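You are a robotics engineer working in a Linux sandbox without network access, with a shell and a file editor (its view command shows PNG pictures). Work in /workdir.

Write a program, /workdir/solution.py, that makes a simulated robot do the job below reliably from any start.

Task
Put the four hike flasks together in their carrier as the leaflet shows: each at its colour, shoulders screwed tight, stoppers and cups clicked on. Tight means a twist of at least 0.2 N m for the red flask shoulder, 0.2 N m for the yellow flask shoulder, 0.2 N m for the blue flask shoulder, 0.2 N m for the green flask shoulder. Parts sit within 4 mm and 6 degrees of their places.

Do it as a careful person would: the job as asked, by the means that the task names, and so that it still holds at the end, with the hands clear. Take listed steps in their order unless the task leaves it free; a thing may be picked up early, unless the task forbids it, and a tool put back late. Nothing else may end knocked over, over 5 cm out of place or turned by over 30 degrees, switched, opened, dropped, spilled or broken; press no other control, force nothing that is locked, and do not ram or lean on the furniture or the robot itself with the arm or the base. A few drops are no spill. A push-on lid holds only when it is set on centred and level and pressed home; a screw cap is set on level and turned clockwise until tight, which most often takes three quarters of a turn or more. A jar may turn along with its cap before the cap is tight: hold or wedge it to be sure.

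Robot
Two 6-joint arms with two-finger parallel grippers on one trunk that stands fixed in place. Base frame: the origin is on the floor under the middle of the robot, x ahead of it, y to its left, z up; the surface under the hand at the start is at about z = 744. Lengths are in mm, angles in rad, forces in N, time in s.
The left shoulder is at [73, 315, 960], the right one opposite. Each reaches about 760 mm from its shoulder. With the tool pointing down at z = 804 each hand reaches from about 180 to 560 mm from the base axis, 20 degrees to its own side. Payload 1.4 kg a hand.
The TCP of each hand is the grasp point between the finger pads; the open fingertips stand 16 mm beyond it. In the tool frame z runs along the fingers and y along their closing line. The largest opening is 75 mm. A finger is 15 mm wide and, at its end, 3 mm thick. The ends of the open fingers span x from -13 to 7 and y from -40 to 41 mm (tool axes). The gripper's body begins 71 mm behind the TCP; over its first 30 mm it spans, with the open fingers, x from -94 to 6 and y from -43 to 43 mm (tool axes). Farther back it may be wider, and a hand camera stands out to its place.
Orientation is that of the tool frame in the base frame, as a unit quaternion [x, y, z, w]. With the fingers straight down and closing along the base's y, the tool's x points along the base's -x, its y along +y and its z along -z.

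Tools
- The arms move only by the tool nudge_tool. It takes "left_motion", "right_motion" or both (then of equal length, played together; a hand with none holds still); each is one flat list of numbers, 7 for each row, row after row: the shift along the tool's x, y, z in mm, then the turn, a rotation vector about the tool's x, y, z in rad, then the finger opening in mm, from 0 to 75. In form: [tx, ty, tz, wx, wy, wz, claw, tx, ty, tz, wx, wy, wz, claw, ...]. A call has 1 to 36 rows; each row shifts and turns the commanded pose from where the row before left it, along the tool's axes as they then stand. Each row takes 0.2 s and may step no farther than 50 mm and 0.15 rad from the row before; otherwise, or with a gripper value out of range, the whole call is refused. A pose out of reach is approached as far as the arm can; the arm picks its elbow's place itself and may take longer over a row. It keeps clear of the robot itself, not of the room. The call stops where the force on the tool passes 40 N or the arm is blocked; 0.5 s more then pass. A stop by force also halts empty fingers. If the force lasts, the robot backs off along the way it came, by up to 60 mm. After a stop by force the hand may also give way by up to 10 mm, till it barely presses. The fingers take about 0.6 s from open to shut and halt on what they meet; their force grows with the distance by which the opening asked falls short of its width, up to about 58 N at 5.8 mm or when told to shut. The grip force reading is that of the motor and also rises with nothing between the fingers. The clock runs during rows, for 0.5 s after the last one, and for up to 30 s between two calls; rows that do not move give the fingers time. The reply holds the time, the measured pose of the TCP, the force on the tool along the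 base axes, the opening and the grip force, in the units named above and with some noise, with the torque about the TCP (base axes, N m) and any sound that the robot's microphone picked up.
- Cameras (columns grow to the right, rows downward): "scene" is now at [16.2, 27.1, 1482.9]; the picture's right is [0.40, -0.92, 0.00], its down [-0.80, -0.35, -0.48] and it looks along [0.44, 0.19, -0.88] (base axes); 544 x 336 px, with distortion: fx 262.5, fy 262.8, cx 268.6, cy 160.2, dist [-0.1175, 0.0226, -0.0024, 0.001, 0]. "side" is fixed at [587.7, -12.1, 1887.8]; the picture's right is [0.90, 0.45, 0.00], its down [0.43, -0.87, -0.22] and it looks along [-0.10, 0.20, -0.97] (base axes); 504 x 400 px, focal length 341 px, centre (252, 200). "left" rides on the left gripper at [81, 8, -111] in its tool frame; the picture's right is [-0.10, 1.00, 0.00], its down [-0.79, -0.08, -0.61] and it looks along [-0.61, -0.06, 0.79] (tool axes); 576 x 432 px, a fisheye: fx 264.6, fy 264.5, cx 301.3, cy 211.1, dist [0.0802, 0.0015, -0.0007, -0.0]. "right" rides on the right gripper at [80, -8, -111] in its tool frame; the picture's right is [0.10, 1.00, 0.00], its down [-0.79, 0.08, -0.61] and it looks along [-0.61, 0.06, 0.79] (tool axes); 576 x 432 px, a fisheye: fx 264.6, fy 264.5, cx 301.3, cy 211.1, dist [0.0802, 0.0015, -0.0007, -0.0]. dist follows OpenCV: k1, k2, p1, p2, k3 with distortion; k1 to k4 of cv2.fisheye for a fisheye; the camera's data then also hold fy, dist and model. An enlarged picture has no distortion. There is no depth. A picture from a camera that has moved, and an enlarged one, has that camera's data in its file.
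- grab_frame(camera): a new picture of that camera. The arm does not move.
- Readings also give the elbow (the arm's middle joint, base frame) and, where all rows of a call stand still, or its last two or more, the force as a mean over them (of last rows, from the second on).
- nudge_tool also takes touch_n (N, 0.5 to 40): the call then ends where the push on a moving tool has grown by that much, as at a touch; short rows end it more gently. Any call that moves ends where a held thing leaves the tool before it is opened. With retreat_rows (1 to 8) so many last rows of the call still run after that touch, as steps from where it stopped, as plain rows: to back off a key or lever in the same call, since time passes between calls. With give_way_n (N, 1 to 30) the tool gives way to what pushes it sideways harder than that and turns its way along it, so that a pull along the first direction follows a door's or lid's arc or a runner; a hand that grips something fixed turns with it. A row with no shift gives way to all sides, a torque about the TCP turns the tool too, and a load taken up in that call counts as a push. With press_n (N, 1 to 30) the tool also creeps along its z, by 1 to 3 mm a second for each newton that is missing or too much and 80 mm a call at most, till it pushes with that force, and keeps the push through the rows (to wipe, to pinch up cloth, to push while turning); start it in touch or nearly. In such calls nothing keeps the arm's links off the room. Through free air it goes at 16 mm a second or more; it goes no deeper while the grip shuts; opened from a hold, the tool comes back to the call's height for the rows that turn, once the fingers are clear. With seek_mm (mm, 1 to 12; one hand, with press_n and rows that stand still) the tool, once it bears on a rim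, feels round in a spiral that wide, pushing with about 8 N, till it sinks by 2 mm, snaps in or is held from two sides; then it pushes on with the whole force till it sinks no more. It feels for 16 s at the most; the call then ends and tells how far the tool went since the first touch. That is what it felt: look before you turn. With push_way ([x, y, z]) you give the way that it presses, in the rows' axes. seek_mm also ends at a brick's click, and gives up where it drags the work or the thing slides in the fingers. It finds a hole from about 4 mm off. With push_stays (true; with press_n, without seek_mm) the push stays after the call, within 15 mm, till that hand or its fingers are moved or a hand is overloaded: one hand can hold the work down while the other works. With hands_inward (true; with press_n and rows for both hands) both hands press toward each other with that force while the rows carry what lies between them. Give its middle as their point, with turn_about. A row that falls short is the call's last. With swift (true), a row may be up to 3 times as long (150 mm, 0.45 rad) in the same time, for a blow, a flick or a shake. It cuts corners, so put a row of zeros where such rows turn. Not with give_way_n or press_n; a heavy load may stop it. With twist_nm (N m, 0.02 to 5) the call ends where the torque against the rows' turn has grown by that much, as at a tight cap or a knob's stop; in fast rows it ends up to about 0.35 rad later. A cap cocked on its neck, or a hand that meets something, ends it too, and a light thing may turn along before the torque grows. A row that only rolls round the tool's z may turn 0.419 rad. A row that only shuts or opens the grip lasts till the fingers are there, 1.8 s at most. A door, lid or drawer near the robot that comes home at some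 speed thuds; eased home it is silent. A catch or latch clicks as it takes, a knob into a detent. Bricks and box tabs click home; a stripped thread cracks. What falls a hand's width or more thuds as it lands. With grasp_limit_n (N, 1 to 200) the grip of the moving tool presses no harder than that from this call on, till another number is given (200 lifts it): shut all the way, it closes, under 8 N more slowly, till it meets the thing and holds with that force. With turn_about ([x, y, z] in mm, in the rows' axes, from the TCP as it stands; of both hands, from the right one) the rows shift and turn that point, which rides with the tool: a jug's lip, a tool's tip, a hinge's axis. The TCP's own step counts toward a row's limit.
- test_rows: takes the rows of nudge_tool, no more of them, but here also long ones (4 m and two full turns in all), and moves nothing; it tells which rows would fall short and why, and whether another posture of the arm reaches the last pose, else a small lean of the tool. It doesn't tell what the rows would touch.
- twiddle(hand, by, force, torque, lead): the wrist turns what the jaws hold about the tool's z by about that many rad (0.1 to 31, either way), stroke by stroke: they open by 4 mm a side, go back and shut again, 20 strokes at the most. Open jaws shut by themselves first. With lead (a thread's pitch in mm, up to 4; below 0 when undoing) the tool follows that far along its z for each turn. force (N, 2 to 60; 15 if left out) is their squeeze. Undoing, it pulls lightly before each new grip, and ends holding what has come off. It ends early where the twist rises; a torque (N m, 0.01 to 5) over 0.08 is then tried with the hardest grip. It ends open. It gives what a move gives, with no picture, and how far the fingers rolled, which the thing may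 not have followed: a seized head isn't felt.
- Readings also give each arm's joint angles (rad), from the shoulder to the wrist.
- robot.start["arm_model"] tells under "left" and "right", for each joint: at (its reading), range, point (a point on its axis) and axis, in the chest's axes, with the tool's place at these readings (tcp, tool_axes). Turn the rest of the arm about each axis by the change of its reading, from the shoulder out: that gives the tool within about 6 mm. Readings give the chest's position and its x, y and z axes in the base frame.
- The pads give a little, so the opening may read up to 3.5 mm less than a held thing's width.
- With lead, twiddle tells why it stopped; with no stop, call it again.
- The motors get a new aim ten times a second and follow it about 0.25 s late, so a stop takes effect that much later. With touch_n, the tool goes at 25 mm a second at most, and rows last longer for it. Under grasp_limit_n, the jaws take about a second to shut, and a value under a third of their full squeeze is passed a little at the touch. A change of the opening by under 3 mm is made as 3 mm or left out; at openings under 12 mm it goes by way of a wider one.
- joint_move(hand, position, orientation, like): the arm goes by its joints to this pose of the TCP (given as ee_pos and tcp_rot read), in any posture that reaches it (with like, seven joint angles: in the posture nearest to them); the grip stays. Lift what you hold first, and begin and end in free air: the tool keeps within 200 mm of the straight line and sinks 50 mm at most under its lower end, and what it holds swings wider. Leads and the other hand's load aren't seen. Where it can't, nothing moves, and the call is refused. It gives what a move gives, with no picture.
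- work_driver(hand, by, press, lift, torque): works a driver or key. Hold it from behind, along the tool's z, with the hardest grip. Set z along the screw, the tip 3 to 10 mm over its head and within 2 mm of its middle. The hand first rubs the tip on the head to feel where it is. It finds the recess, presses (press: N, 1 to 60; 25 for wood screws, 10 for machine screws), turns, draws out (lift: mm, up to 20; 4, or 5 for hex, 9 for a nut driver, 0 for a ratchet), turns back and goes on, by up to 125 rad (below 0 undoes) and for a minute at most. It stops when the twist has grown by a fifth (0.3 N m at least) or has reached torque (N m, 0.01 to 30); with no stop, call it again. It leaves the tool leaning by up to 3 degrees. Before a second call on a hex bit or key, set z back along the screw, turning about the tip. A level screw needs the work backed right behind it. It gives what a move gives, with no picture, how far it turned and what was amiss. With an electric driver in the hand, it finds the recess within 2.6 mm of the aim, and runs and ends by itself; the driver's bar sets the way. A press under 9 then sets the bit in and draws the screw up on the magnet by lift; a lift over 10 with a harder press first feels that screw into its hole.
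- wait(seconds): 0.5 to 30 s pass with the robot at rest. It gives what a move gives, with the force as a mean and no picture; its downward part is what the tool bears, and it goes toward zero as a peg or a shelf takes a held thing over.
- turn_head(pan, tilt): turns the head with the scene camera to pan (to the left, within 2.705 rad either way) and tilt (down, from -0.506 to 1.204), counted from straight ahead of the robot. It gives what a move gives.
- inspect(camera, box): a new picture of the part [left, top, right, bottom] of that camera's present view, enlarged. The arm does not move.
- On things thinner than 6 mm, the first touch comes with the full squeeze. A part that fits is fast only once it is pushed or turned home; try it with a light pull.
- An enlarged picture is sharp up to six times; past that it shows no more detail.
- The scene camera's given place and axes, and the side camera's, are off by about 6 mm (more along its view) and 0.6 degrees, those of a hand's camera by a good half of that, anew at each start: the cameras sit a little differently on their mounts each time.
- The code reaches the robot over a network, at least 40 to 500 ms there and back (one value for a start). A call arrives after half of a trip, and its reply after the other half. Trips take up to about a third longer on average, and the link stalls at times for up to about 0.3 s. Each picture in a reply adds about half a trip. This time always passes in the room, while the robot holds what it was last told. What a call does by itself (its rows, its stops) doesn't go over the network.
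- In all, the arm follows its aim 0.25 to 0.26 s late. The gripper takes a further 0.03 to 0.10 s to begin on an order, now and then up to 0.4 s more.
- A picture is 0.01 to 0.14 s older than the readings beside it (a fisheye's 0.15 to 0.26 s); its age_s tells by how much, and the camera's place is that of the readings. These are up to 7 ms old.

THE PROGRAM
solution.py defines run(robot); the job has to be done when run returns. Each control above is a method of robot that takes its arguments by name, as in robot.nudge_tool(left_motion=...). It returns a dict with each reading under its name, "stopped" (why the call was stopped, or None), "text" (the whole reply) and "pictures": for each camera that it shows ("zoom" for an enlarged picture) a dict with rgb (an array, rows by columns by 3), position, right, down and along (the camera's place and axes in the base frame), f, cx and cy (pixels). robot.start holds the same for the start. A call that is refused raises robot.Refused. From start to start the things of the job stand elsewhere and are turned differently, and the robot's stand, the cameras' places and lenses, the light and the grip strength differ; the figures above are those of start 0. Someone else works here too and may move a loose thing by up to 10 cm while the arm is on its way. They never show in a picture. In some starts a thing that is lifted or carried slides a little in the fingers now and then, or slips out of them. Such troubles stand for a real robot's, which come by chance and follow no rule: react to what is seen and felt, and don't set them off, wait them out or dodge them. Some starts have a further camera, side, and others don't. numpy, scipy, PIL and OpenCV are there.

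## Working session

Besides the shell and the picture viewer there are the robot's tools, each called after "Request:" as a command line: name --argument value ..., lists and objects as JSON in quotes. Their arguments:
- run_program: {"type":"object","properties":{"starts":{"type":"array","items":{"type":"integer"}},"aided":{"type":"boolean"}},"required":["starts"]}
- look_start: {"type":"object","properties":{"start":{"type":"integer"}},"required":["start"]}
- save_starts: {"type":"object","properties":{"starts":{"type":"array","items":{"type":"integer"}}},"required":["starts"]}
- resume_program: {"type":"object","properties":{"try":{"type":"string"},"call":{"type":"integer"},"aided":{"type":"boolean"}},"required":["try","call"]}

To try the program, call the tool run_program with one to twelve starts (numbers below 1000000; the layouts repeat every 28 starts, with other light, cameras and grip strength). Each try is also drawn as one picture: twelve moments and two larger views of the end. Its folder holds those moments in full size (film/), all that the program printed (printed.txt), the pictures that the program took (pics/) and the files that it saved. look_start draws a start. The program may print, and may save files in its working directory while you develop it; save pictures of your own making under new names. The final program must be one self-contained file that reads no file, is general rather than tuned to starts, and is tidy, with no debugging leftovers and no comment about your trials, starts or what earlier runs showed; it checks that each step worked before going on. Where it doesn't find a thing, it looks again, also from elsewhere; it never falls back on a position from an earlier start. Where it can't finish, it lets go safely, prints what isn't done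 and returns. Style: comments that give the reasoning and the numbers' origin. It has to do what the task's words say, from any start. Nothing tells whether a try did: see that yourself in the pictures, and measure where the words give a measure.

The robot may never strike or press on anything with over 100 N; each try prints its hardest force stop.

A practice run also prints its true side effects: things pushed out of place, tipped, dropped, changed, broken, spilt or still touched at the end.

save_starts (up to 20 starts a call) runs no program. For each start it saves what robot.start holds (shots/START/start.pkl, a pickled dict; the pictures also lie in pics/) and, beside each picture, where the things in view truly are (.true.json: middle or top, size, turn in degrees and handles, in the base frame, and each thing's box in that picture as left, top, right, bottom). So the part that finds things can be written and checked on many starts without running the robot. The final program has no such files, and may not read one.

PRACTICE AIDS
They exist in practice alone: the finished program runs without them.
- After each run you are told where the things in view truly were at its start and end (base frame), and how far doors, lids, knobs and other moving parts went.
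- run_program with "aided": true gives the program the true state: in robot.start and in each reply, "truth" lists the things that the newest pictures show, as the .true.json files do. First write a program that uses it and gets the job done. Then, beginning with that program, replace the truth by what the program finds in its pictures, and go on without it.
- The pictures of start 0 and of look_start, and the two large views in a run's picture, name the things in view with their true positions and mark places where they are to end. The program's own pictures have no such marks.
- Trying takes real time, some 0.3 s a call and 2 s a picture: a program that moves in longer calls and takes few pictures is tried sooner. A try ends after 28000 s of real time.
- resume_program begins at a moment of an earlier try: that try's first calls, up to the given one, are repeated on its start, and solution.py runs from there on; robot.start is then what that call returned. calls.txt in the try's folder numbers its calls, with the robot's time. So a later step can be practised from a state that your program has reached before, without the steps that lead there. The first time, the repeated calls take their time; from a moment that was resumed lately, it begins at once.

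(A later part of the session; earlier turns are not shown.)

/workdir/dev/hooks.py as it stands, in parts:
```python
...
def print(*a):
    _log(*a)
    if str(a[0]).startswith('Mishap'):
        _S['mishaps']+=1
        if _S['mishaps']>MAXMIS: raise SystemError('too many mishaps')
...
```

View /workdir/runs/061_start222/film.png

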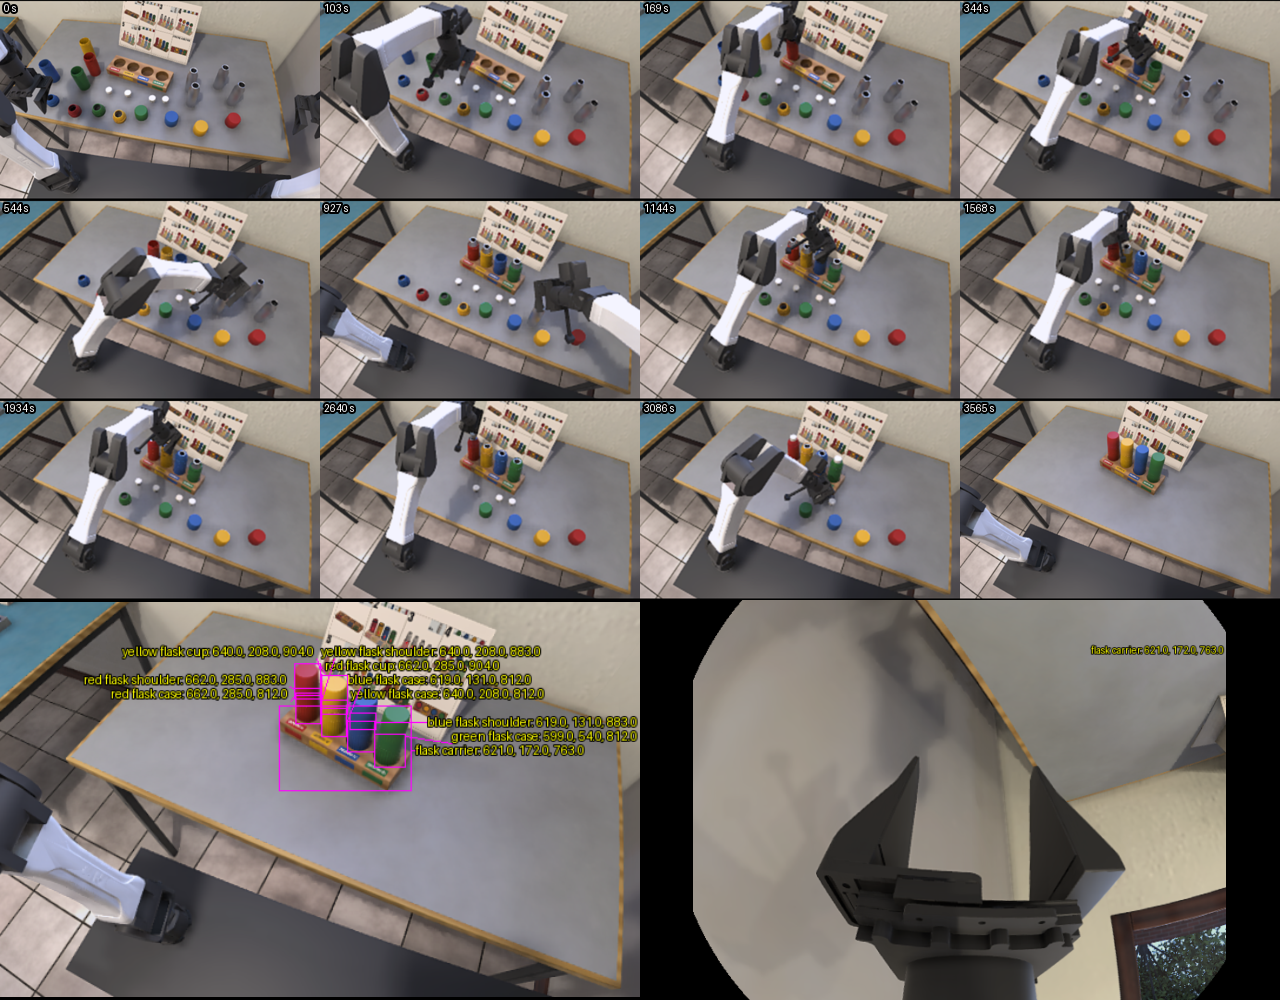

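```bash
cd /workdir; cat > dev/ends.py <<'E'
import sys,glob,os,json,cv2,numpy as np,re
# montage of the last film frame of each run
ims=[]
for d in sys.argv[2:]:
    f=sorted(glob.glob(d+'/film/*.png'))[-1]; im=cv2.imread(f); h,w=im.shape[:2]
    im=cv2.resize(im,(640,int(640*h/w))); cv2.putText(im,d[-12:],(4,16),0,.6,(255,255,255),2); ims.append(im)
while len(ims)%2: ims.append(ims[0]*0)
cv2.imwrite(sys.argv[1],np.vstack([np.hstack(ims[i:i+2]) for i in range(0,len(ims),2)]))
E
python dev/ends.py /tmp/ends.png runs/061_*; head -c 1500 runs/061_start222/calls.txt; echo; wc runs/061_start222/calls.txt; cat runs/061_start222/printed.txt | head; cat src/f_plan.py
```

```text
1 0.9 s joint_move
2 4.1 s nudge_tool
3 5.1 s joint_move
4 11.6 s nudge_tool
5 13.0 s turn_head
6 13.3 s inspect
7 13.7 s inspect
8 14.1 s inspect
9 14.5 s inspect
10 14.9 s inspect
11 15.3 s inspect
12 15.7 s inspect
13 16.1 s inspect
14 16.5 s inspect
15 47.8 s joint_move
16 53.8 s nudge_tool
17 54.0 s grab_frame
18 56.2 s joint_move
19 60.3 s nudge_tool
20 60.6 s grab_frame
21 62.5 s joint_move
22 66.1 s nudge_tool
23 66.3 s grab_frame
24 68.0 s joint_move
25 71.0 s nudge_tool
26 71.2 s grab_frame
27 73.1 s joint_move
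28 76.4 s nudge_tool
29 76.7 s grab_frame
30 78.7 s joint_move
31 82.4 s nudge_tool
32 83.5 s joint_move
33 90.9 s nudge_tool
34 91.1 s grab_frame
35 93.2 s joint_move
36 97.3 s nudge_tool
37 97.6 s grab_frame
38 99.5 s joint_move
39 102.5 s nudge_tool
40 102.7 s grab_frame
41 104.5 s joint_move
42 107.3 s nudge_tool
43 107.5 s grab_frame
44 109.2 s joint_move
45 112.6 s nudge_tool
46 112.8 s grab_frame
47 114.5 s joint_move
48 118.7 s nudge_tool
49 119.0 s grab_frame
50 120.8 s joint_move
51 125.1 s nudge_tool
52 125.4 s grab_frame
53 129.5 s nudge_tool
54 132.0 s nudge_tool
55 135.6 s nudge_tool
56 135.9 s grab_frame
57 138.1 s nudge_tool
58 140.3 s nudge_tool
59 141.4 s joint_move
60 144.4 s nudge_tool
61 144.6 s grab_frame
62 146.1 s joint_move
63 149.9 s nudge_tool
64 150.2 s grab_frame
65 152.0 s joint_move
66 155.9 s nudge_tool
67 156.2 s grab_frame
68 158.7 s nudge_tool
69 162.2 s nudge_tool
70 165.8 s nudge_tool
71 169.4 s nudge_tool
72 169.7 s grab_
 1384  5536 32952 runs/061_start222/calls.txt
Mishap: the left arm does not reach [727. 472. 884.].
The blue shoulder is tightened with 0.58 N m.
The red shoulder is tightened with 0.52 N m.
The yellow shoulder is tightened with 0.45 N m.
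The green shoulder is tightened with 0.50 N m.
Mishap: the stopper does not go into the green flask.
The red flask is done.
The yellow flask is done.
The blue flask is done.
The green flask is done.
# ---------------------------------------------------------------------------- planning

# The leaflet's steps. The pads hold a part at the height grip, give or take the leeway; a fallen
# one may also be taken at the spare heights. Its foot meets the flask at the height mouth, comes
# to rest at rest and ends at seat, all counted from the floor of the well. At about this tilt
# the hand sees both the part and its seat.
Step = namedtuple("Step", "grip leeway spare mouth rest seat tilt")
STEPS = {
    "case": Step(98, 6, (25, 62), 33, 0, 0, 0.5),
    "liner": Step(137, 3, (25, 65, 105), 125.5, 5, 5, 0.5),
    "shoulder": Step(14.5, 2, (7,), 151, 119, 113, 0.3),
    "stopper": Step(27.5, 2, (17, 22), 154, 139, 137, 0.4),
    "cup": Step(30, 5, (14,), 169, 132, 130, 0.4),
}
HOVER = 10.0     # a part is lined up this far over the mouth,
ARRIVE = 35.0    # after it was carried to this height over it
HEADINGS = np.radians(np.arange(-180, 180, 10))
SPINS = np.array([frame(about(2, heading)) for heading in HEADINGS])
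HOPELESS = 30.0  # the cost from which a move is not tried
SIGHT_LINE = np.linspace((81, 0, -111), PAD, 8)  # from a hand's camera to its pads


def opening_for(part):
    return min(2 * part.shape.radius + 24, OPEN)


def grip_at(height, tilt):
    """The tool's pose in the axes of the part that it holds."""
    return tool_pose(height * UP, 0, tilt) @ frame(place=-PAD)


def pinched(tool, place):
    """The point of a part's axis that is between the pads, in the part's axes."""
    return carry(inverse(place) @ tool, PAD) * UP


def holding(place, grip, like):
    """The tool's pose for this grip on a round part at this place, heading like another pose."""
    heading = bearing(place[:3, :3].T @ like[:3, 1]) - bearing(grip[:3, 1])
    return place @ frame(about(2, heading)) @ grip


def stance(shape, heading, lean):
    """A round shape's pose on the table, with its middle over the origin."""
    turn = about(2, heading) @ about(1, lean)
    return frame(turn, [*(-turn @ shape.middle)[:2], shape.extent(-turn[2])])


def stances(shape, leans):
    """Upright, upside down, and lying at these leans toward every second heading."""
    return [stance(shape, *way) for way in [(0, 0), (0, np.pi), *box(HEADINGS[::2], leans)]]


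def stands(place):
    return place[2, 2] > 0.97


def backed_off(tool, shape, place):
    """The tool drawn off the part, as nearly upward as its pads can slide, and a little back."""
    way = unit(UP - tool[2, 1] * tool[:3, 1])
    clear = (place[:3, 3] - carry(tool, PAD)) @ way + shape.extent(way @ place[:3, :3]) + 30
    return shifted(tool, (clear + 25 * tool[:3, 2] @ way) * way - 25 * tool[:3, 2])


def hand_balls(opening):
    """Balls (x, y, z, radius) in tool axes that cover fingers, body, motor and camera."""
    balls = [(x, sign * (opening + thick) / 2, z, thick / 2) for sign in (-1, 1)
             for z, back, thick in ((14, -7, 4), (4, -15, 5.5), (-10, -24, 6.5), (-24, -38, 11),
                                    (-40, -64, 18), (-56, -93, 24))
             for x in np.linspace(back + thick / 2, 7 - thick / 2, 3 - back // 40)]
    balls += box((-78, -44, -10), (-28, 0, 28), [-84], [19])
    return np.array(balls + [(-44, 0, -115, 31), (-44, 0, -145, 31), (15, 0, -120, 16),
                             (48, 0, -124, 16), (83, 0, -120, 23)])


class Room:
    """What an arm has to keep clear of, as things stand now."""

    def __init__(self, hand, opening, but=()):
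        world, self.hand, self.balls = hand.world, hand, hand_balls(opening)
        self.tips = np.array(box((-7, 7), (-opening / 2 - 3, opening / 2 + 3), [16]))
        self.floor, self.solids = world.table.pose()[2, 3], []
        for thing in world.known():
            if thing in but:
                continue
            if thing.parent is hand:
                skin = np.vstack([circle(thing.shape.radius, z, np.arange(0, 6.2, 0.63))[0]
                                  for z in np.linspace(0, thing.shape.height, 5)])
                skin = carry(inverse(hand.pose()) @ thing.pose(), skin)
                self.balls = np.vstack([self.balls, np.pad(skin, ((0, 0), (0, 1)))])
            else:
                self.solids.append((thing.shape, inverse(thing.pose())))
        self.radii = np.r_[self.balls[:, 3], 36, 42, 45, 42, 42]

    def gaps(self, postures):
        """For each posture, the arm's distance from each solid, the table and the plate."""
        centres = []
        for q in postures:
            tool, axes, (*_, elbow, fourth, wrist, _) = forward(self.hand.side,
                                                                q + self.hand.error())
            centres.append(np.vstack([carry(tool, self.balls[:, :3]), wrist, wrist - 63 * axes[4],
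                                      np.linspace(fourth, elbow, 5)[:3]]))
        centres = np.array(centres) + self.hand.shift()
        gaps = [shape.distance(carry(back, centres)) for shape, back in self.solids]
        # Fingertips may come close to the table, as the soft arm makes a touch harmless.
        gaps.append(centres[..., 2] - self.floor + 6 * (self.radii < 4))
        # The robot keeps off its plate by its readings, which are up to 15 mm off at the camera.
        gaps.append(PLATE.distance(centres) - 15)
        return np.min(gaps - self.radii, axis=2).T

    def lift(self, tool):
        """How far a hand that leans has to be raised for its lower finger to clear the table."""
        return max(self.floor + 1 - carry(tool, self.tips)[:, 2].min(), 0)

    def blindness(self, tools):
        """How much things block the hand's view of its pads at each pose, from 0 to 1."""
        lines = np.array([carry(tool, SIGHT_LINE) for tool in tools])
        gaps = [shape.distance(carry(back, lines)) for shape, back in self.solids]
        return np.clip(1 - np.min(gaps, axis=(0, 2)) / 12, 0, 1)

    def costs(self, shape, place, grip, rise):
        """How bad each heading is for taking or leaving a part at a place, by way of this rise:
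        for being near things, the joints' limits or a snag, for a twisted or leaning hand, and
        for a blocked view."""
        costs, tools, postures = np.full(len(HEADINGS), np.inf), place @ SPINS @ grip, []
        for i, tool in enumerate(tools):
            if tool[2, 2] > 0 or abs(tool[2, 1]) > 0.8 or self.lift(tool) > 7:
                continue
            tool = shifted(tool, self.lift(tool) * UP)
            q, room = self.hand.joints_for(tool)
            if room > 0:
                others, rooms = zip(self.hand.joints_for(shifted(tool, rise * UP)),
                                    self.hand.joints_for(backed_off(tool, shape, place)))
                if min(rooms) > 0:
                    costs[i] = (0.12 / (min(room, *rooms) + 0.02) + q[4] ** 2 + 0.15 * q[5] ** 2
                                + 12 * tool[2, 1] ** 2)
                    costs[i] += 3 * sum(in_rows(step_between(tool, snag)) < 2
                                        for snag in self.hand.snags)
                    postures += [q, *others]
        if postures:
            gaps = self.gaps(postures).reshape(len(postures) // 3, 3, -1).min(axis=1)
            costs[costs < np.inf] += nearness(gaps) + 5 * self.blindness(tools[costs < np.inf])
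        return np.where(costs < HOPELESS, costs, np.inf)

    def route(self, start, goal):
        """A short and clear path of joint angles: up and in, across, out and down."""
        def corners(q):
            pose, plane = self.hand.pose_at(q), about(2, q[0])
            return np.clip([self.hand.joints_for(shifted(pose, plane @ (-back, 0, up)))[0]
                            for up in (0, 50, 110, 190) for back in (0, 70, 160)],
                           JOINT_MIN + 0.03, JOINT_MAX - 0.03)

        def length(a, b):
            return np.linalg.norm((a - b) * (1, 1, 0.8, 0.5, 0.4, 0.3))

        def leg(a, b):
            return np.linspace(a, b, int(length(a, b) / 0.05) + 2)

        def ends(q):
            return [(c, length(q, c), self.gaps(leg(q, c)).min(axis=0)) for c in corners(q)]

        def cost(way, gaps):
            return 0.8 * way + nearness(gaps - 10)  # a moving arm strays by some 10 mm

        choices = [(a, b, out + length(a, b) + down, np.minimum(first, last))
                   for (a, out, first), (b, down, last) in box(ends(start), ends(goal))]
        best, path = np.inf, None
        for a, b, way, gaps in sorted(choices, key=lambda choice: cost(*choice[2:])):
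            if cost(way, gaps) > best - 0.05:
                break
            total = cost(way, np.minimum(gaps, self.gaps(leg(a, b)).min(axis=0)))
            if total < best:
                best, path = total, [*leg(start, a), *leg(a, b), *leg(b, goal)]
        if best > cost(0, self.gaps([start, goal]).min(axis=0)) + HOPELESS:
            raise Mishap(f"the {self.hand.side} arm has no clear way")
        return path


def nearness(gaps):
    """A cost for gaps under 50 mm: 1 for one of 10 mm, and hopeless at a touch."""
    return np.linalg.norm(12 / np.clip(gaps, 0.3, 50) - 12 / 50 + np.maximum(-gaps, 0), axis=-1)


def fastens(part, grip):
    """A hand that is tilted by over 55 degrees can set a shoulder on, but hardly swing round it."""
    return part.kind != "shoulder" or grip[2, 2] < -0.57


def best_stroke(costs):
    """The cost and the two end headings of the best span for screwing stroke by stroke."""
    spans = [(costs[i:j + 1].max() + 2.5 / (HEADINGS[j] - HEADINGS[i]), HEADINGS[j], HEADINGS[i])
             for i in range(len(costs)) for j in range(i + 2, min(i + 14, len(costs)))]
    return min(spans)


# The arm takes the part with this grip and about this pose of the tool, and brings it to the
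# place: its seat, or else a spot on the table from which it can be taken better.
Move = namedtuple("Move", "cost arm part grip tool place final", defaults=[None] * 6)


class Planner:
    """Chooses arm, grip and way for a part. The same tilt of the hand has to do at both ends of
    a move, but as all parts are round, the headings are free."""

    def __init__(self, arms, part, flask):
        self.arms, self.part, self.flask, self.step = arms, part, flask, STEPS[part.kind]
        self.goals = [(flask.place(self.step.seat), 0)]  # places, with the cost from there on
        self.in_mouth, self.known_costs = flask.has_in_mouth(part), {}

    def leaving(self, arm, grip, place, final):
        """The cost of leaving the part at the place, and the tool's pose for it."""
        room = Room(arm.hand, opening_for(self.part), [self.part, *self.flask.parts * final])
        costs = room.costs(self.part.shape, place, grip,
                           ARRIVE + final * (self.step.mouth - self.step.seat))
        cost, heading = costs.min(), HEADINGS[costs.argmin()]
        if final and not fastens(self.part, grip):
            cost += np.inf if self.in_mouth else 9  # about what it costs to take it anew
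        elif final and self.part.kind == "shoulder":
            cost, *ends = best_stroke(costs)
            heading = np.mean(ends)
        cost += final * 15 * (np.arctan2(grip[0, 2], -grip[2, 2]) - self.step.tilt) ** 2
        return cost, place @ frame(about(2, heading)) @ grip

    def takings(self, place):
        """The ways to take the part from this place, best first, as moves without a goal."""
        step, shape, moves = self.step, self.part.shape, []
        grips = (box([step.grip], np.arange(0.1, 1.45, 0.1)) if stands(place)
                 else box([step.grip, *step.spare], np.arange(-3.1, 3.15, 0.15)))
        for arm in self.arms:
            room = Room(arm.hand, opening_for(self.part),
                        [self.part] + (self.flask.parts if self.in_mouth else []))
            for height, tilt in grips:
                grip = grip_at(height, tilt)
                if min(shape.distance(carry(grip, room.balls[:, :3])) - room.balls[:, 3]) > 4:
                    costs = room.costs(shape, place, grip, ARRIVE)
                    tool = place @ SPINS[costs.argmin()] @ grip
                    cost = costs.min() + 3 * (np.arccos(-tool[2, 2]) - step.tilt) ** 2
                    moves.append(Move(cost, arm, self.part, grip, tool, final=height == step.grip))
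        return sorted([move for move in moves if move.cost < np.inf], key=lambda move: move.cost)

    def best_move(self, takings):
        """The best of these takings, each with the best of the goals."""
        best = Move(np.inf)
        for (i, (place, onward)), move in box(enumerate(self.goals), takings):
            if move.cost + onward < best.cost and (move.final or i):
                key = i, move.arm, move.grip.tobytes()
                if key not in self.known_costs:
                    self.known_costs[key] = self.leaving(move.arm, move.grip, place, i == 0)[0]
                cost = move.cost + self.known_costs[key] + onward
                if cost < best.cost:
                    best = move._replace(cost=cost, place=place, final=i == 0)
        return best

    def next_move(self, standing=(), lying=()):
        """The best first move. If the seat is hard to get to at once, the part may first stand at
        one of these places, and before that lie at one. Each stop costs 3 in itself. A part in
        the mouth stays there, as it may already hold and would take the flask along."""
        takings = self.takings(self.part.pose())
        best = self.best_move(takings)
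        for places, least in ((standing, 6), (lying, 14)):
            if takings and not self.in_mouth and best.cost > takings[0].cost + least:
                self.goals += [(place, self.best_move(self.takings(place)).cost + 3)
                               for place in places]
                best = self.best_move(takings)
        return best
```

View /tmp/ends.png

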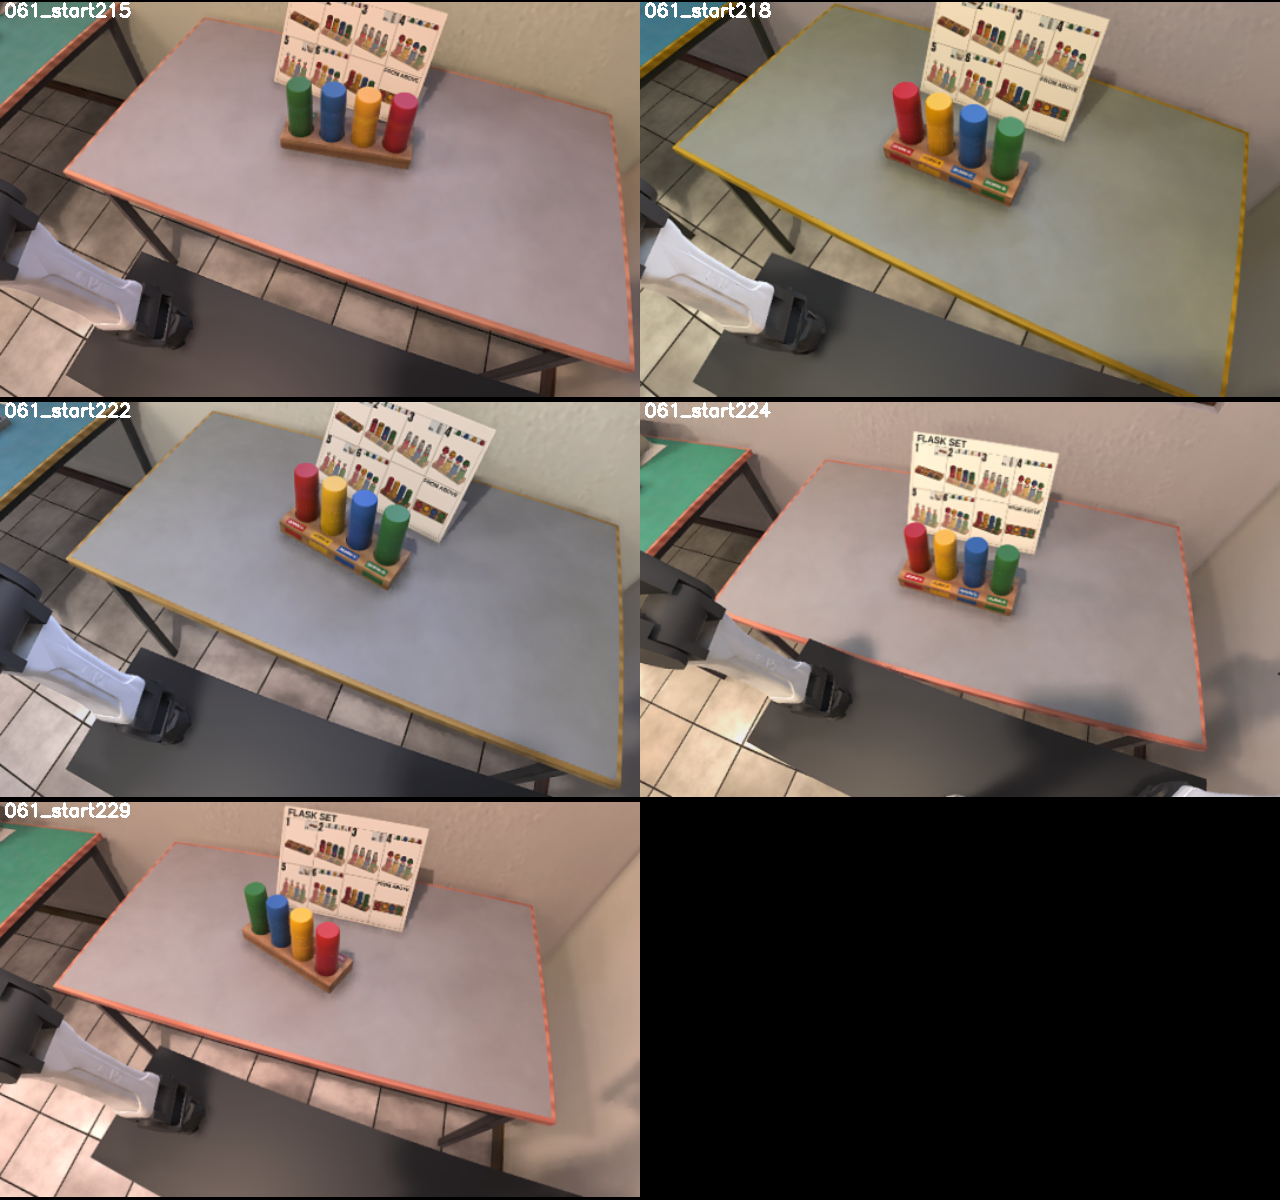

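```bash
cd /workdir; awk '$2>2650 && $2<3200 && $4!="nudge_tool" && $4!="joint_move"' runs/061_start222/calls.txt | awk '{printf "%s/%s/%s ", $1,int($2),substr($4,1,4)}'; echo; echo; awk '$2<1100 && $4!="nudge_tool" && $4!="joint_move" && $4!="grab_frame"' runs/061_start229/calls.txt | awk '{printf "%s/%s/%s ", $1,int($2),substr($4,1,4)}'; cat src/g_sight.py
```

```text
1032/2655/grab 1034/2659/grab 1036/2663/grab 1045/2692/grab 1048/2699/grab 1053/2713/grab 1059/2726/grab 1060/2727/grab 1064/2737/grab 1069/2751/grab 1073/2760/grab 1078/2774/grab 1083/2789/grab 1085/2793/grab 1087/2798/grab 1094/2819/grab 1096/2823/grab 1098/2828/grab 1100/2832/grab 1106/2849/grab 1110/2859/grab 1116/2878/grab 1120/2888/grab 1125/2901/grab 1127/2906/grab 1129/2910/grab 1131/2915/grab 1140/2943/grab 1144/2953/grab 1146/2957/grab 1151/2969/grab 1156/2983/turn 1157/2983/insp 1158/2984/insp 1159/2984/insp 1160/2984/insp 1161/2985/insp 1162/2985/insp 1163/2986/insp 1164/2986/insp 1165/2986/insp 1168/2999/grab 1172/3009/grab 1178/3023/grab 1179/3024/grab 1183/3034/grab 1192/3064/grab 1195/3071/grab 1199/3081/grab 1205/3095/grab 1206/3096/grab 1211/3110/grab 1214/3118/grab 1223/3148/grab 1226/3154/grab 1230/3164/grab 1235/3174/grab 1236/3175/grab 1243/3196/grab 

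5/14/turn 6/14/insp 7/15/insp 8/15/insp 9/15/insp 10/15/insp 11/16/insp 12/16/insp 13/16/insp 14/17/insp 137/336/turn 138/337/insp 139/337/insp 140/337/insp 141/337/insp 142/338/insp 143/338/insp 144/338/insp 145/339/insp 146/339/insp # ---------------------------------------------------------------------------- looking

# Postures in which the arms are high, and out of the head's view and of each other's way.
PARKED = {"left": np.array([1.9, 0.15, 1.45, 1.0, 0, 0]),
          "right": np.array([-0.6, 0, 1.6, 1.2, 0, 0])}
# Poses (place, heading, tilt) from which the hand cameras overlook the table. All joints differ
# among them, which tells the joints' errors apart.
LOOKOUTS = {
    "right": [((400, -50, 1020), 1.2, 0.6), ((300, 50, 990), 0.1, 0.45),
              ((350, -20, 980), 0.9, 0.2), ((520, -110, 980), 0.9, 0.5),
              ((330, -250, 1000), 0.2, 0.6)],
    "left": [((330, 400, 990), -0.5, 0.45), ((330, 60, 1000), 0.3, 0.5),
             ((360, 250, 980), 0, 0.15), ((400, 300, 1040), 0.1, 0.7),
             ((490, 500, 975), -0.4, 0.5), ((280, 560, 990), 0.7, 0.4)],
}
HEAD_PANS = (0.35, -0.15, 0.8)  # from the first, the head sees all that the arms can reach


def shows(matches, thing):
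    """Whether the thing, or one that rides on it, is seen in its place."""
    return any(match.good and other.rides_on(thing) for other, match in matches.items())


class Sight:
    """Keeps the world in step with what the cameras see."""

    def __init__(self, rig):
        self.rig, self.world = rig, rig.world
        self.calibrated = set()  # the cameras whose pose has been found
        self.doubted = set()     # the things that a hand did not find in their place
        self.strays = set()      # the parts that have been lost and found again

    def picture(self, camera, part=None):
        reply = (self.rig.call("inspect", camera=camera, box=[int(edge) for edge in part])
                 if part is not None else self.rig.call("grab_frame", camera=camera))
        return next(iter(reply["pictures"].values()))

    def review(self, picture, camera):
        """Fit all known things to the picture, those first that tell most about the camera."""
        world, matches = self.world, {}
        eye = camera.pose()[:3, 3]
        for thing in sorted(world.known(), key=lambda thing: (
                thing is not world.carrier, thing is world.leaflet,
                np.linalg.norm(thing.middle() - eye) / thing.shape.reach)):
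            matches[thing] = match = world.match(picture, camera, thing)
            if match.good:
                match.accept()
                self.calibrated.add(camera)
            elif camera not in self.calibrated:
                break
        return matches

    def look(self, arm):
        """Look through a hand's camera. Gives the picture and each thing's match with it."""
        hand, picture = arm.hand, Picture(self.picture(arm.side))
        if not hand.camera.parent:
            mount = inverse(forward(arm.side, hand.q)[0]) @ picture.pose_read
            hand.camera.attach(hand, hand.pose() @ mount, HAND_MOUNT)
        for thing in self.world.known():
            if thing.parent in (self.world.table, self.world.carrier):
                thing.loosen(0.15)
        return picture, self.review(picture, hand.camera)

    def lookouts(self):
        """Look from each lookout in turn, and yield the arm, its picture and the matches."""
        for arm in self.rig.arms:
            for lookout in LOOKOUTS[arm.side]:
                self.rig.travel(arm, tool_pose(*lookout))
                picture, matches = self.look(arm)
                fingers = self.world.match(picture, arm.hand.camera, arm.hand.gripper)
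                if fingers.good and arm.opening == OPEN:
                    fingers.accept()
                if arm.hand.camera in self.calibrated:
                    yield arm, picture, matches

    def tour(self):
        """The views from all lookouts. The parts that they speak against are forgotten."""
        views, evidence = [], Counter()
        for arm, picture, matches in self.lookouts():
            views.append(View(picture, arm.hand.camera))
            evidence.update({thing: match.evidence for thing, match in matches.items()})
        for part in self.world.parts:
            if part.parent is self.world.table and evidence[part] < -0.2:
                part.parent = None
        return views

    def close_ups(self, place):
        """Views of a place from the lookouts, nearest first, enlarged three times."""
        views = []
        for arm, whole, _ in self.lookouts():
            seen, half = carry(inverse(arm.hand.camera.pose()), place), whole.size / 6
            if unit(seen)[2] > 0.65:  # farther aside, an enlargement is stretched too much
                centre = np.clip(whole.pixels(seen), half, whole.size - half)
                close = self.picture(arm.side, [*centre - half, *centre + half])
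                views.append(View(Picture(close, whole.cast), arm.hand.camera))
        return sorted(views, key=lambda view: np.linalg.norm(view.eye[:3, 3] - place))

    def overview(self, pan):
        """The head's view of the table, from 3 x 3 enlargements: a stopper is 10 px wide in one."""
        for arm in self.rig.arms:
            self.rig.park(arm)
        self.rig.call("turn_head", pan=pan, tilt=1.0)
        size = np.tile(self.rig.robot.start["pictures"]["scene"]["rgb"].shape[1::-1], 2)
        tiles = [np.clip((i, j, i + 1, j + 1) * size / 3 + (-2, -2, 2, 2), 0, size)
                 for i, j in box(range(3), range(3))]
        picture = Picture(stitch([self.picture("scene", tile) for tile in tiles]))
        self.world.head.attach(None, picture.pose_read, HEAD_MOUNT)
        self.calibrated.add(self.world.head)
        while self.doubted:
            self.doubted.pop().parent = None
        matches = self.review(picture, self.world.head)
        for thing, match in matches.items():
            missed = match.visible if thing is self.world.carrier else match.gone
            if missed and not shows(matches, thing) and thing.parent is self.world.table:
                thing.parent = None
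        return picture

    def search(self, picture, camera, things, cells):
        """Search the cells for these things, standing upright. The carrier may be turned any
        way, and the leaflet faces the robot."""
        turns = {"carrier": np.arange(0, 2 * np.pi, 0.06), "leaflet": np.arange(-0.5, 0.5, 0.025)}
        for name, like in itertools.groupby(things, key=str):
            stances = [frame(about(2, turn)) for turn in turns.get(name, [0])]
            self.world.search(picture, camera, list(like), stances, cells)

    def lost(self):
        """The parts whose place is not known, the tall ones first, as they may hide others."""
        return sorted([part for part in self.world.parts if not part.parent],
                      key=lambda part: -part.shape.height)

    def search_landmarks(self, picture):
        """Search the head's view for the carrier and the leaflet, as far as they are lost."""
        world = self.world
        # The search takes long for a thing that may be turned, so begin in the likeliest area.
        for cells in (cells_around(WORK_MIDDLE, 200), ALL_CELLS):
            if not world.carrier.parent:
                self.search(picture, world.head, [world.carrier], cells)
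        if world.carrier.parent and not world.leaflet.parent:
            behind = world.carrier.middle() + (200, 0, 0)
            self.search(picture, world.head, [world.leaflet], cells_around(behind, 150))

    def candidates(self, part, view):
        """The poses, on the table or on the carrier, in which one view may show a fallen part."""
        world, poses = self.world, []
        for height, cells, count in ((0, ALL_CELLS, 16),
                                     (30, cells_around(world.carrier.middle(), 180), 24)):
            raised = [shifted(pose, height * UP) for pose in stances(part.shape, [np.pi / 2])]
            for pose in world.scan(view.picture, view, part, raised, cells):
                if len(poses) < count and not any(
                        np.allclose(carry(pose - other, part.shape.middle), 0, atol=15)
                        and abs(pose[:3, 2] @ other[:3, 2]) > 0.85 for other in poses):
                    poses.append(pose)
        return poses

    def examine(self, part, seats):
        """From afar, the ends of a part look alike, and so may other things. Close-ups decide."""
        pose, middle, shape = part.pose(), part.middle(), part.shape
        leaning = [twist(np.r_[along * shape.height * pose[:3, 2], turn * pose[:3, 0]], middle)
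                   @ pose for along, turn in box((0, -0.17, 0.17), (0, np.pi))]
        resting = [shifted(way, [*middle[:2], self.world.table.pose()[2, 3]])
                   for way in stances(shape, shape.leans)]
        part.parent = None
        self.strays.add(part)
        views = self.close_ups(middle)
        self.world.judge(part, box(leaning, [LEANING]) + box(seats, [IN_MOUTH])
                         + box(resting, [RESTING]), views, 0.09 * len(views))

    def search_fallen(self, part, seats, fresh, views):
        """Search each fresh view for a lost part, and let all views judge what it offers."""
        refuted = []
        for view in fresh:
            guesses = box(self.candidates(part, view), [LEANING]) + box(seats, [IN_MOUTH])
            guesses = [(pose, doubt) for pose, doubt in guesses if not any(
                np.allclose(carry(pose, part.shape.middle), place, atol=25) for place in refuted)]
            others = [other for other in views if other is not view]
            self.world.judge(part, guesses, [view] + others, 0.27)
            if part.parent:
                refuted.append(part.middle())
                self.examine(part, seats)
            if part.parent:
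                return

    def find_lost(self, seats, untouched=False):
        """Look for all things whose place is not known, from ever more views. Untouched parts
        stand upright. The function seats gives a part's poses in flasks that it may fall into."""
        world, views = self.world, []
        for pan in HEAD_PANS:
            picture = self.overview(pan)
            self.search_landmarks(picture)
            if not world.carrier.parent:
                continue
            if self.lost():
                if untouched:
                    self.search(picture, world.head, self.lost(), ALL_CELLS)
                fresh = [View(picture, world.head)] + ([] if views else self.tour())
                views += fresh
                for part in self.lost():
                    self.search_fallen(part, seats(part), fresh, views)
            if not self.lost():
                return

    def confirm_carrier(self, arm):
        """Make sure that the carrier is where it should be. A hand that is tilted far out does
        not see what is below it; then it draws back to look, high over all things."""
        carrier, here, base = self.world.carrier, arm.hand.q, ARM_BASE[arm.side]
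        if not shows(self.look(arm)[1], carrier):
            heading = bearing(carrier.middle() - base)
            self.rig.travel(arm, tool_pose(base + about(2, heading) @ (320, 0, 100), heading, 0.4))
            self.confirm(arm, carrier)
            self.rig.go(arm, here)

    def confirm(self, arm, thing):
        """Make sure that the thing is where the hand is about to work on it."""
        world, before = self.world, thing.middle()
        thing.loosen(3)
        picture, matches = self.look(arm)
        # If a part is half hidden or lies among others, the fingers will have to tell.
        there = shows(matches, thing) or thing in matches and not matches[thing].gone and (
            matches[thing].outline.share < 0.4 or not stands(thing.pose()))
        for other, match in matches.items():
            if other.parent is world.table and other is not world.leaflet and (
                    match.gone or (other is thing and not there)):
                # Someone may have moved it, by up to 100 mm. If it is not found, the arms
                # still keep clear of its old place.
                old = other.pose()
                self.search(picture, arm.hand.camera, [other], cells_around(other.middle(), 110))
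                if not other.parent:
                    other.put(world.table, old, FIXED)
                    self.doubted.add(other)
                elif other is thing:
                    there = True
        if not there or np.linalg.norm(thing.middle() - before) > 12:
            raise Mishap(f"the {thing} is no longer where it was")
```

```bash
cd /workdir; python - <<'E'
import cv2,numpy as np,glob
ims=[]
for n in (1060,1064,1069,1073,1078,1087,1100,1110,1120,1131,1144,1151,1179,1183,1192,1195):
    f=glob.glob('runs/061_start222/pics/%d_*.png'%n)
    if not f: print(n); continue
    im=cv2.imread(f[0])[40:280,170:450]; im=cv2.resize(im,None,fx=1.25,fy=1.25); cv2.putText(im,str(n),(4,16),0,.6,(255,255,255),2); ims.append(im)
cv2.imwrite('/tmp/m.png',np.vstack([np.hstack(ims[i:i+4]) for i in range(0,16,4)]))
E
sed -n 110,137p runs/061_start229/calls.txt | tr '\n' ';'; ls runs/061_start229/pics | grep -E '^1[123][0-9]_.*png'
```

```text
1060
1064
1069
1073
1100
1110
1120
1131
1144
1151
1179
1183
1192
1195
110 266.4 s grab_frame;111 268.5 s nudge_tool;112 270.6 s nudge_tool;113 271.8 s joint_move;114 276.9 s nudge_tool;115 277.1 s grab_frame;116 277.9 s grab_frame;117 280.3 s nudge_tool;118 283.8 s nudge_tool;119 287.2 s nudge_tool;120 290.7 s nudge_tool;121 290.9 s grab_frame;122 297.0 s nudge_tool;123 300.9 s nudge_tool;124 306.0 s nudge_tool;125 309.8 s nudge_tool;126 311.3 s nudge_tool;127 313.4 s nudge_tool;128 316.1 s nudge_tool;129 316.3 s grab_frame;130 318.0 s joint_move;131 323.7 s nudge_tool;132 324.6 s joint_move;133 326.1 s nudge_tool;134 328.4 s nudge_tool;135 329.4 s joint_move;136 335.7 s nudge_tool;137 336.9 s turn_head;110_left.png
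114_left.png
118_left.png
126_left.png
130_left.png
136_left.pngTraceback (most recent call last):
  File "<stdin>", line 7, in <module>
    return _nx.concatenate(arrs, 1, dtype=dtype, casting=casting)
           ~~~~~~~~~~~~~~~^^^^^^^^^^^^^^^^^^^^^^^^^^^^^^^^^^^^^^^
ValueError: need at least one array to concatenate
```

View /tmp/m.png

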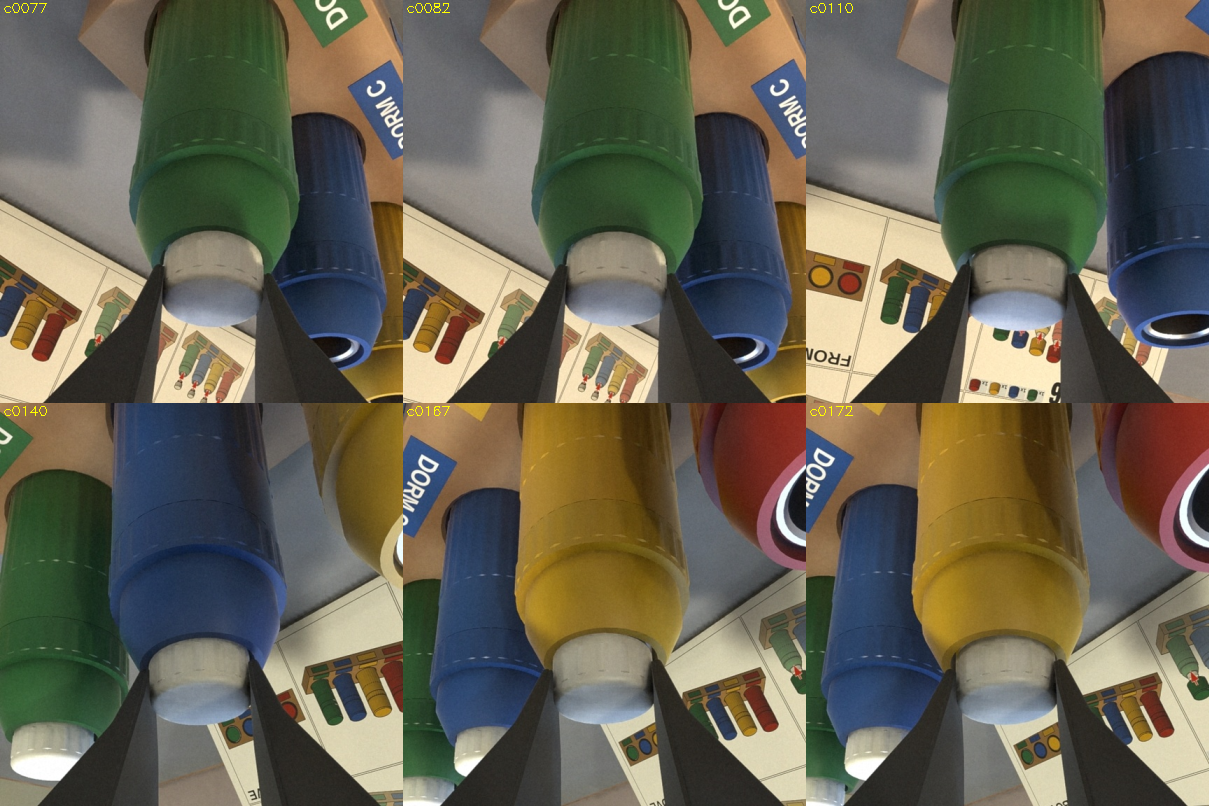

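```bash
cd /workdir; grep -E "MOVE|closed|inserted|push|Mishap|DONE|SLID" runs/060_start24/log.txt | cut -c1-190; grep -n -A12 "^SHAPES" src/b_shapes.py; sed -n 166,202p src/b_shapes.py; ls runs/061_start222/pics | grep png | sort -n | tail -150 | tr '\n' ' '; cat runs/061_start222/pics/$(ls runs/061_start222/pics | grep json | sort -n | tail -20 | head -1)
```

```text
51/1989 MOVE stopper -> green right tilt 0.4 cost 1.3 real 1804
63/2023   closed 31.0 pad in part [ 0.4  0.3 27.4] stopper est[346.  82. 755.]  tilt 0.1
76/2058   push 4 [3.  0.5] 
76/2058   inserted [3.  0.5] 
77/2062   push 12 [ 3.4 -1.3] 
79/2066   push 19 [ 3.5 -2.5] 
80/2070   push 25 [ 3.1 -2.5] 
81/2074   push 30 [ 3.2 -2.8] 
82/2079   push 34 [ 2.9 -3. ] 
86/2085 Mishap: the stopper did not click.
100/2096 MOVE stopper -> green right tilt 0.5 cost 1.3 real 1951
109/2121   closed 30.8 pad in part [-1.4 -0.5 25.4] stopper est[496. -93. 899.]  tilt 0.1
110/2125   push 12 [ 2.9 -2.6] 
112/2129   push 19 [ 4.7 -4.8] 
116/2135 DONE stopper 
116/2135 MOVE stopper -> blue left tilt 0.5 cost 1.9 real 1994
126/2164   closed 30.6 pad in part [-0.4  0.4 26.2] stopper est[438. 243. 755.] err[-4.  -1.4  0.8] tilt 0.1/0
139/2198   push 4 [2.7 1. ] TRUE rel well [ -2.    1.  138.9] tilt 1
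139/2198   inserted [2.7 1. ] TRUE rel well [ -2.    1.  138.9] tilt 1
140/2202   push 12 [ 2.7 -2.5] TRUE rel well [ -1.    0.  136.9] tilt 1
145/2208 DONE stopper TRUE rel well [  0.    0.  137.9] tilt 0
145/2208 MOVE stopper -> yellow left tilt 0.5 cost 1.9 real 2084
153/2226   closed 30.8 pad in part [-0.5 -0.2 26.4] stopper est[390. -92. 754.]  tilt 0.1
166/2261   push 4 [4.7 1.3] 
166/2261   inserted [4.7 1.3] 
167/2265   push 12 [ 5.5 -0.7] 
169/2269   push 19 [ 7.  -2.4] 
170/2274   push 25 [ 5.9 -2.5] 
171/2278   push 30 [ 6.3 -2.8] 
172/2283   push 34 [ 3.7 -4.1] 
177/2289 DONE stopper 
177/2289 MOVE stopper -> red left tilt 0.5 cost 2.0 real 2226
186/2311   closed 30.6 pad in part [ 0.6 -0.  27.3] stopper est[401.  25. 755.] err[-7.6 -1.4  0.6] tilt 0.0/0
199/2345   push 4 [2.7 0.1] TRUE rel well [ -2.    0.  138.9] tilt 1
199/2345   inserted [2.7 0.1] TRUE rel well [ -2.    0.  138.9] tilt 1
200/2348   push 12 [ 4.2 -2.2] TRUE rel well [ -2.    0.  137.9] tilt 1
202/2353   push 19 [ 5.9 -4.3] TRUE rel well [ -1.    0.  136.9] tilt 1
206/2358 DONE stopper TRUE rel well [ -1.    0.  137.9] tilt 0
181:SHAPES = {
182-    "case": Turned([(0, 0), (27.3, 0), (29.55, 2.4), (29.5, 22), (29.9, 27), (29.9, 88),
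183-                    (29.6, 93), (29.65, 112.8), (26.55, 112.8), (26.4, 124.9), (24.5, 125.3),
184-                    (24.5, 3), (0, 3)], marks=[10]),
185-    "liner": Turned([(0, 0), (20, 0), (22.2, 1.4), (23.1, 4), (23.15, 117.6), (16, 128.8),
186-                     (15.9, 145.4), (12.1, 145.6), (12.1, 3), (0, 3)], marks=[7], top="dark"),
187-    "shoulder": Turned([(26.8, 14), (26.8, 0), (29.9, 0), (29.85, 16.7), (26.3, 16.7),
188-                        (26.4, 26.5), (20.3, 39.6), (16.9, 40.1), (16.9, 33), (26.8, 14)],
189-                       marks=[1, 7], leans=(115, 90)),
190-    "stopper": Turned([(0, 0), (9.5, 0), (11.7, 4), (12.1, 7), (12.1, 11), (11.7, 14.3),
191-                       (15.9, 14.3), (15.9, 29.5), (15.3, 30.2), (0, 30.2)],
192-                      marks=[3, 4, 8], top="white", leans=(90, 70)),
193-    "cup": Turned([(25.5, 44), (27, 0), (29.75, 0), (29.7, 9), (28.3, 43.8), (25.8, 47),


def finger(sign):
    """A finger in tool axes, with its pad in the plane y = 0."""
    corners = ((7, 17, 4.5), (-8, 17, 4.5), (-66, -42, 22), (10, -62, 30))
    return Faceted([(x, sign * y, z) for x, z, thick in corners for y in (-1, thick)])


def gripper():
    """The gripper's body. Its lines are the open fingers as their own camera sees them."""
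    edge = np.array([(-31.2, 37.5, -22), (-15, 37.5, 4), (4.6, 37.5, 16), (4.6, 40.8, 16),
                     (6, 43.2, -2), (7, 43.8, -12), (7, 55.3, -40)])
    return Faceted(box((-94, 12), (-48, 48), (-190, -58)), [edge, edge * (1, -1, 1)])


SHAPES = {
    "case": Turned([(0, 0), (27.3, 0), (29.55, 2.4), (29.5, 22), (29.9, 27), (29.9, 88),
                    (29.6, 93), (29.65, 112.8), (26.55, 112.8), (26.4, 124.9), (24.5, 125.3),
                    (24.5, 3), (0, 3)], marks=[10]),
    "liner": Turned([(0, 0), (20, 0), (22.2, 1.4), (23.1, 4), (23.15, 117.6), (16, 128.8),
                     (15.9, 145.4), (12.1, 145.6), (12.1, 3), (0, 3)], marks=[7], top="dark"),
    "shoulder": Turned([(26.8, 14), (26.8, 0), (29.9, 0), (29.85, 16.7), (26.3, 16.7),
                        (26.4, 26.5), (20.3, 39.6), (16.9, 40.1), (16.9, 33), (26.8, 14)],
                       marks=[1, 7], leans=(115, 90)),
    "stopper": Turned([(0, 0), (9.5, 0), (11.7, 4), (12.1, 7), (12.1, 11), (11.7, 14.3),
                       (15.9, 14.3), (15.9, 29.5), (15.3, 30.2), (0, 30.2)],
                      marks=[3, 4, 8], top="white", leans=(90, 70)),
    "cup": Turned([(25.5, 44), (27, 0), (29.75, 0), (29.7, 9), (28.3, 43.8), (25.8, 47),
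                   (0, 47)], marks=[1], leans=(92,)),
    "carrier": Carrier(),
    "leaflet": leaflet_board(),
    "gripper": gripper(),
}
FINGERS = {sign: finger(sign) for sign in (-1, 1)}
PLATE = Faceted(box((-80, 160), (-430, 430), (700, 863)))  # the arms are mounted on it


707_left.png 717_left.png 725_left.png 729_left.png 733_left.png 739_left.png 740_left.png 744_left.png 753_left.png 765_left.png 773_left.png 781_left.png 789_left.png 799_left.png 808_left.png 816_left.png 826_left.png 834_left.png 847_left.png 856_left.png 865_left.png 872_left.png 875_left.png 880_left.png 886_left.png 887_left.png 891_left.png 893_left.png 902_left.png 911_left.png 919_left.png 928_left.png 941_left.png 950_left.png 960_left.png 970_left.png 981_left.png 992_left.png 1001_left.png 1009_left.png 1017_left.png 1028_left.png 1036_left.png 1046_left.png 1056_left.png 1065_left.png 1068_left.png 1072_left.png 1077_left.png 1078_left.png 1082_left.png 1087_left.png 1090_left.png 1092_left.png 1098_left.png 1102_left.png 1104_left.png 1106_left.png 1115_left.png 1118_left.png 1123_left.png 1129_left.png 1130_left.png 1134_left.png 1139_left.png 1143_left.png 1148_left.png 1154_left.png 1156_left.png 1158_left.png 1165_left.png 1167_left.png 1169_left.png 1171_left.png 1177_left.png 1181_left.png 1187_left.png 1191_left.png 1196_left.png 1198_left.png 1200_left.png 1202_left.png 1212_left.png 1216_left.png 1218_left.png 1223_left.png 1229_zoom.png 1230_zoom.png 1231_zoom.png 1232_zoom.png 1233_zoom.png 1234_zoom.png 1235_zoom.png 1236_zoom.png 1237_zoom.png 1240_left.png 1244_left.png 1250_left.png 1251_left.png 1255_left.png 1264_left.png 1267_left.png 1271_left.png 1278_left.png 1279_left.png 1284_left.png 1287_left.png 1296_left.png 1299_left.png 1303_left.png 1308_left.png 1309_left.png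 1316_left.png 1318_left.png 1327_left.png 1330_left.png 1335_left.png 1340_left.png 1341_left.png 1345_left.png 1356_left.png 1359_left.png 1364_left.png 1369_left.png 1370_left.png 1374_left.png 1384_left.png 1387_left.png 1393_left.png 1398_left.png 1399_left.png 1404_left.png 1414_left.png 1417_left.png 1421_left.png 1426_left.png 1427_left.png 1430_left.png 1432_left.png 1434_left.png 1446_left.png 1451_zoom.png 1452_zoom.png 1453_zoom.png 1454_zoom.png 1455_zoom.png 1456_zoom.png 1457_zoom.png 1458_zoom.png 1459_zoom.png {"position": [463.4, 80.4, 1033.6], "right": [0.2751, 0.9607, 0.0365], "down": [0.066, -0.0567, 0.9962], "along": [0.9591, -0.2717, -0.079], "f": 264.6, "cx": 301.3, "cy": 211.1, "fy": 264.5, "dist": [0.0802, 0.0015, -0.0007, -0.0], "model": "fisheye", "age_s": 0.198}
```

```bash
cd /workdir; python - <<'E'
import cv2,numpy as np,glob
ims=[]
for n in (1123,1130,1134,1139,1143,1148,1158,1171,1181,1191,1202,1216,1223,1244,1255,1264):
    f=glob.glob('runs/061_start222/pics/%d_*.png'%n)
    im=cv2.imread(f[0])[60:260,190:420]; im=cv2.resize(im,None,fx=1.5,fy=1.5,interpolation=cv2.INTER_CUBIC); cv2.putText(im,str(n),(4,16),0,.6,(255,255,255),2); ims.append(im)
cv2.imwrite('/tmp/m2.png',np.vstack([np.hstack(ims[i:i+4]) for i in range(0,16,4)]))
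E
sed -n 1059,1156p runs/061_start222/calls.txt | awk '{printf "%s:%.1f%s ", $1,$2-t,substr($4,1,1); t=$2}'
```

```text
1059:2726.2g 1060:0.8g 1061:2.7n 1062:3.6n 1063:3.5n 1064:0.3g 1065:6.3n 1066:4.0n 1067:1.5n 1068:1.8n 1069:0.3g 1070:2.2n 1071:3.6n 1072:3.5n 1073:0.3g 1074:6.1n 1075:4.0n 1076:1.6n 1077:1.8n 1078:0.2g 1079:4.2n 1080:3.6n 1081:3.5n 1082:3.6n 1083:0.2g 1084:4.2n 1085:0.3g 1086:4.2n 1087:0.3g 1088:4.1n 1089:3.6n 1090:5.6n 1091:4.0n 1092:1.5n 1093:1.8n 1094:0.3g 1095:4.2n 1096:0.2g 1097:4.2n 1098:0.2g 1099:4.2n 1100:0.2g 1101:4.2n 1102:5.6n 1103:3.9n 1104:1.6n 1105:1.8n 1106:0.3g 1107:2.3n 1108:3.6n 1109:3.5n 1110:0.3g 1111:6.2n 1112:5.2n 1113:3.9n 1114:1.6n 1115:1.8n 1116:0.2g 1117:2.2n 1118:3.6n 1119:3.6n 1120:0.2g 1121:6.2n 1122:4.0n 1123:1.6n 1124:1.8n 1125:0.2g 1126:4.2n 1127:0.2g 1128:4.2n 1129:0.3g 1130:4.1n 1131:0.3g 1132:6.1n 1133:4.0n 1134:5.1n 1135:4.0n 1136:1.6n 1137:1.8n 1138:1.4j 1139:3.9n 1140:0.3g 1141:2.5n 1142:3.6n 1143:3.6n 1144:0.2g 1145:4.2n 1146:0.2g 1147:5.3n 1148:1.6n 1149:1.8n 1150:2.4n 1151:0.2g 1152:2.1n 1153:2.4n 1154:1.1j 1155:7.6n 1156:1.2t 
```

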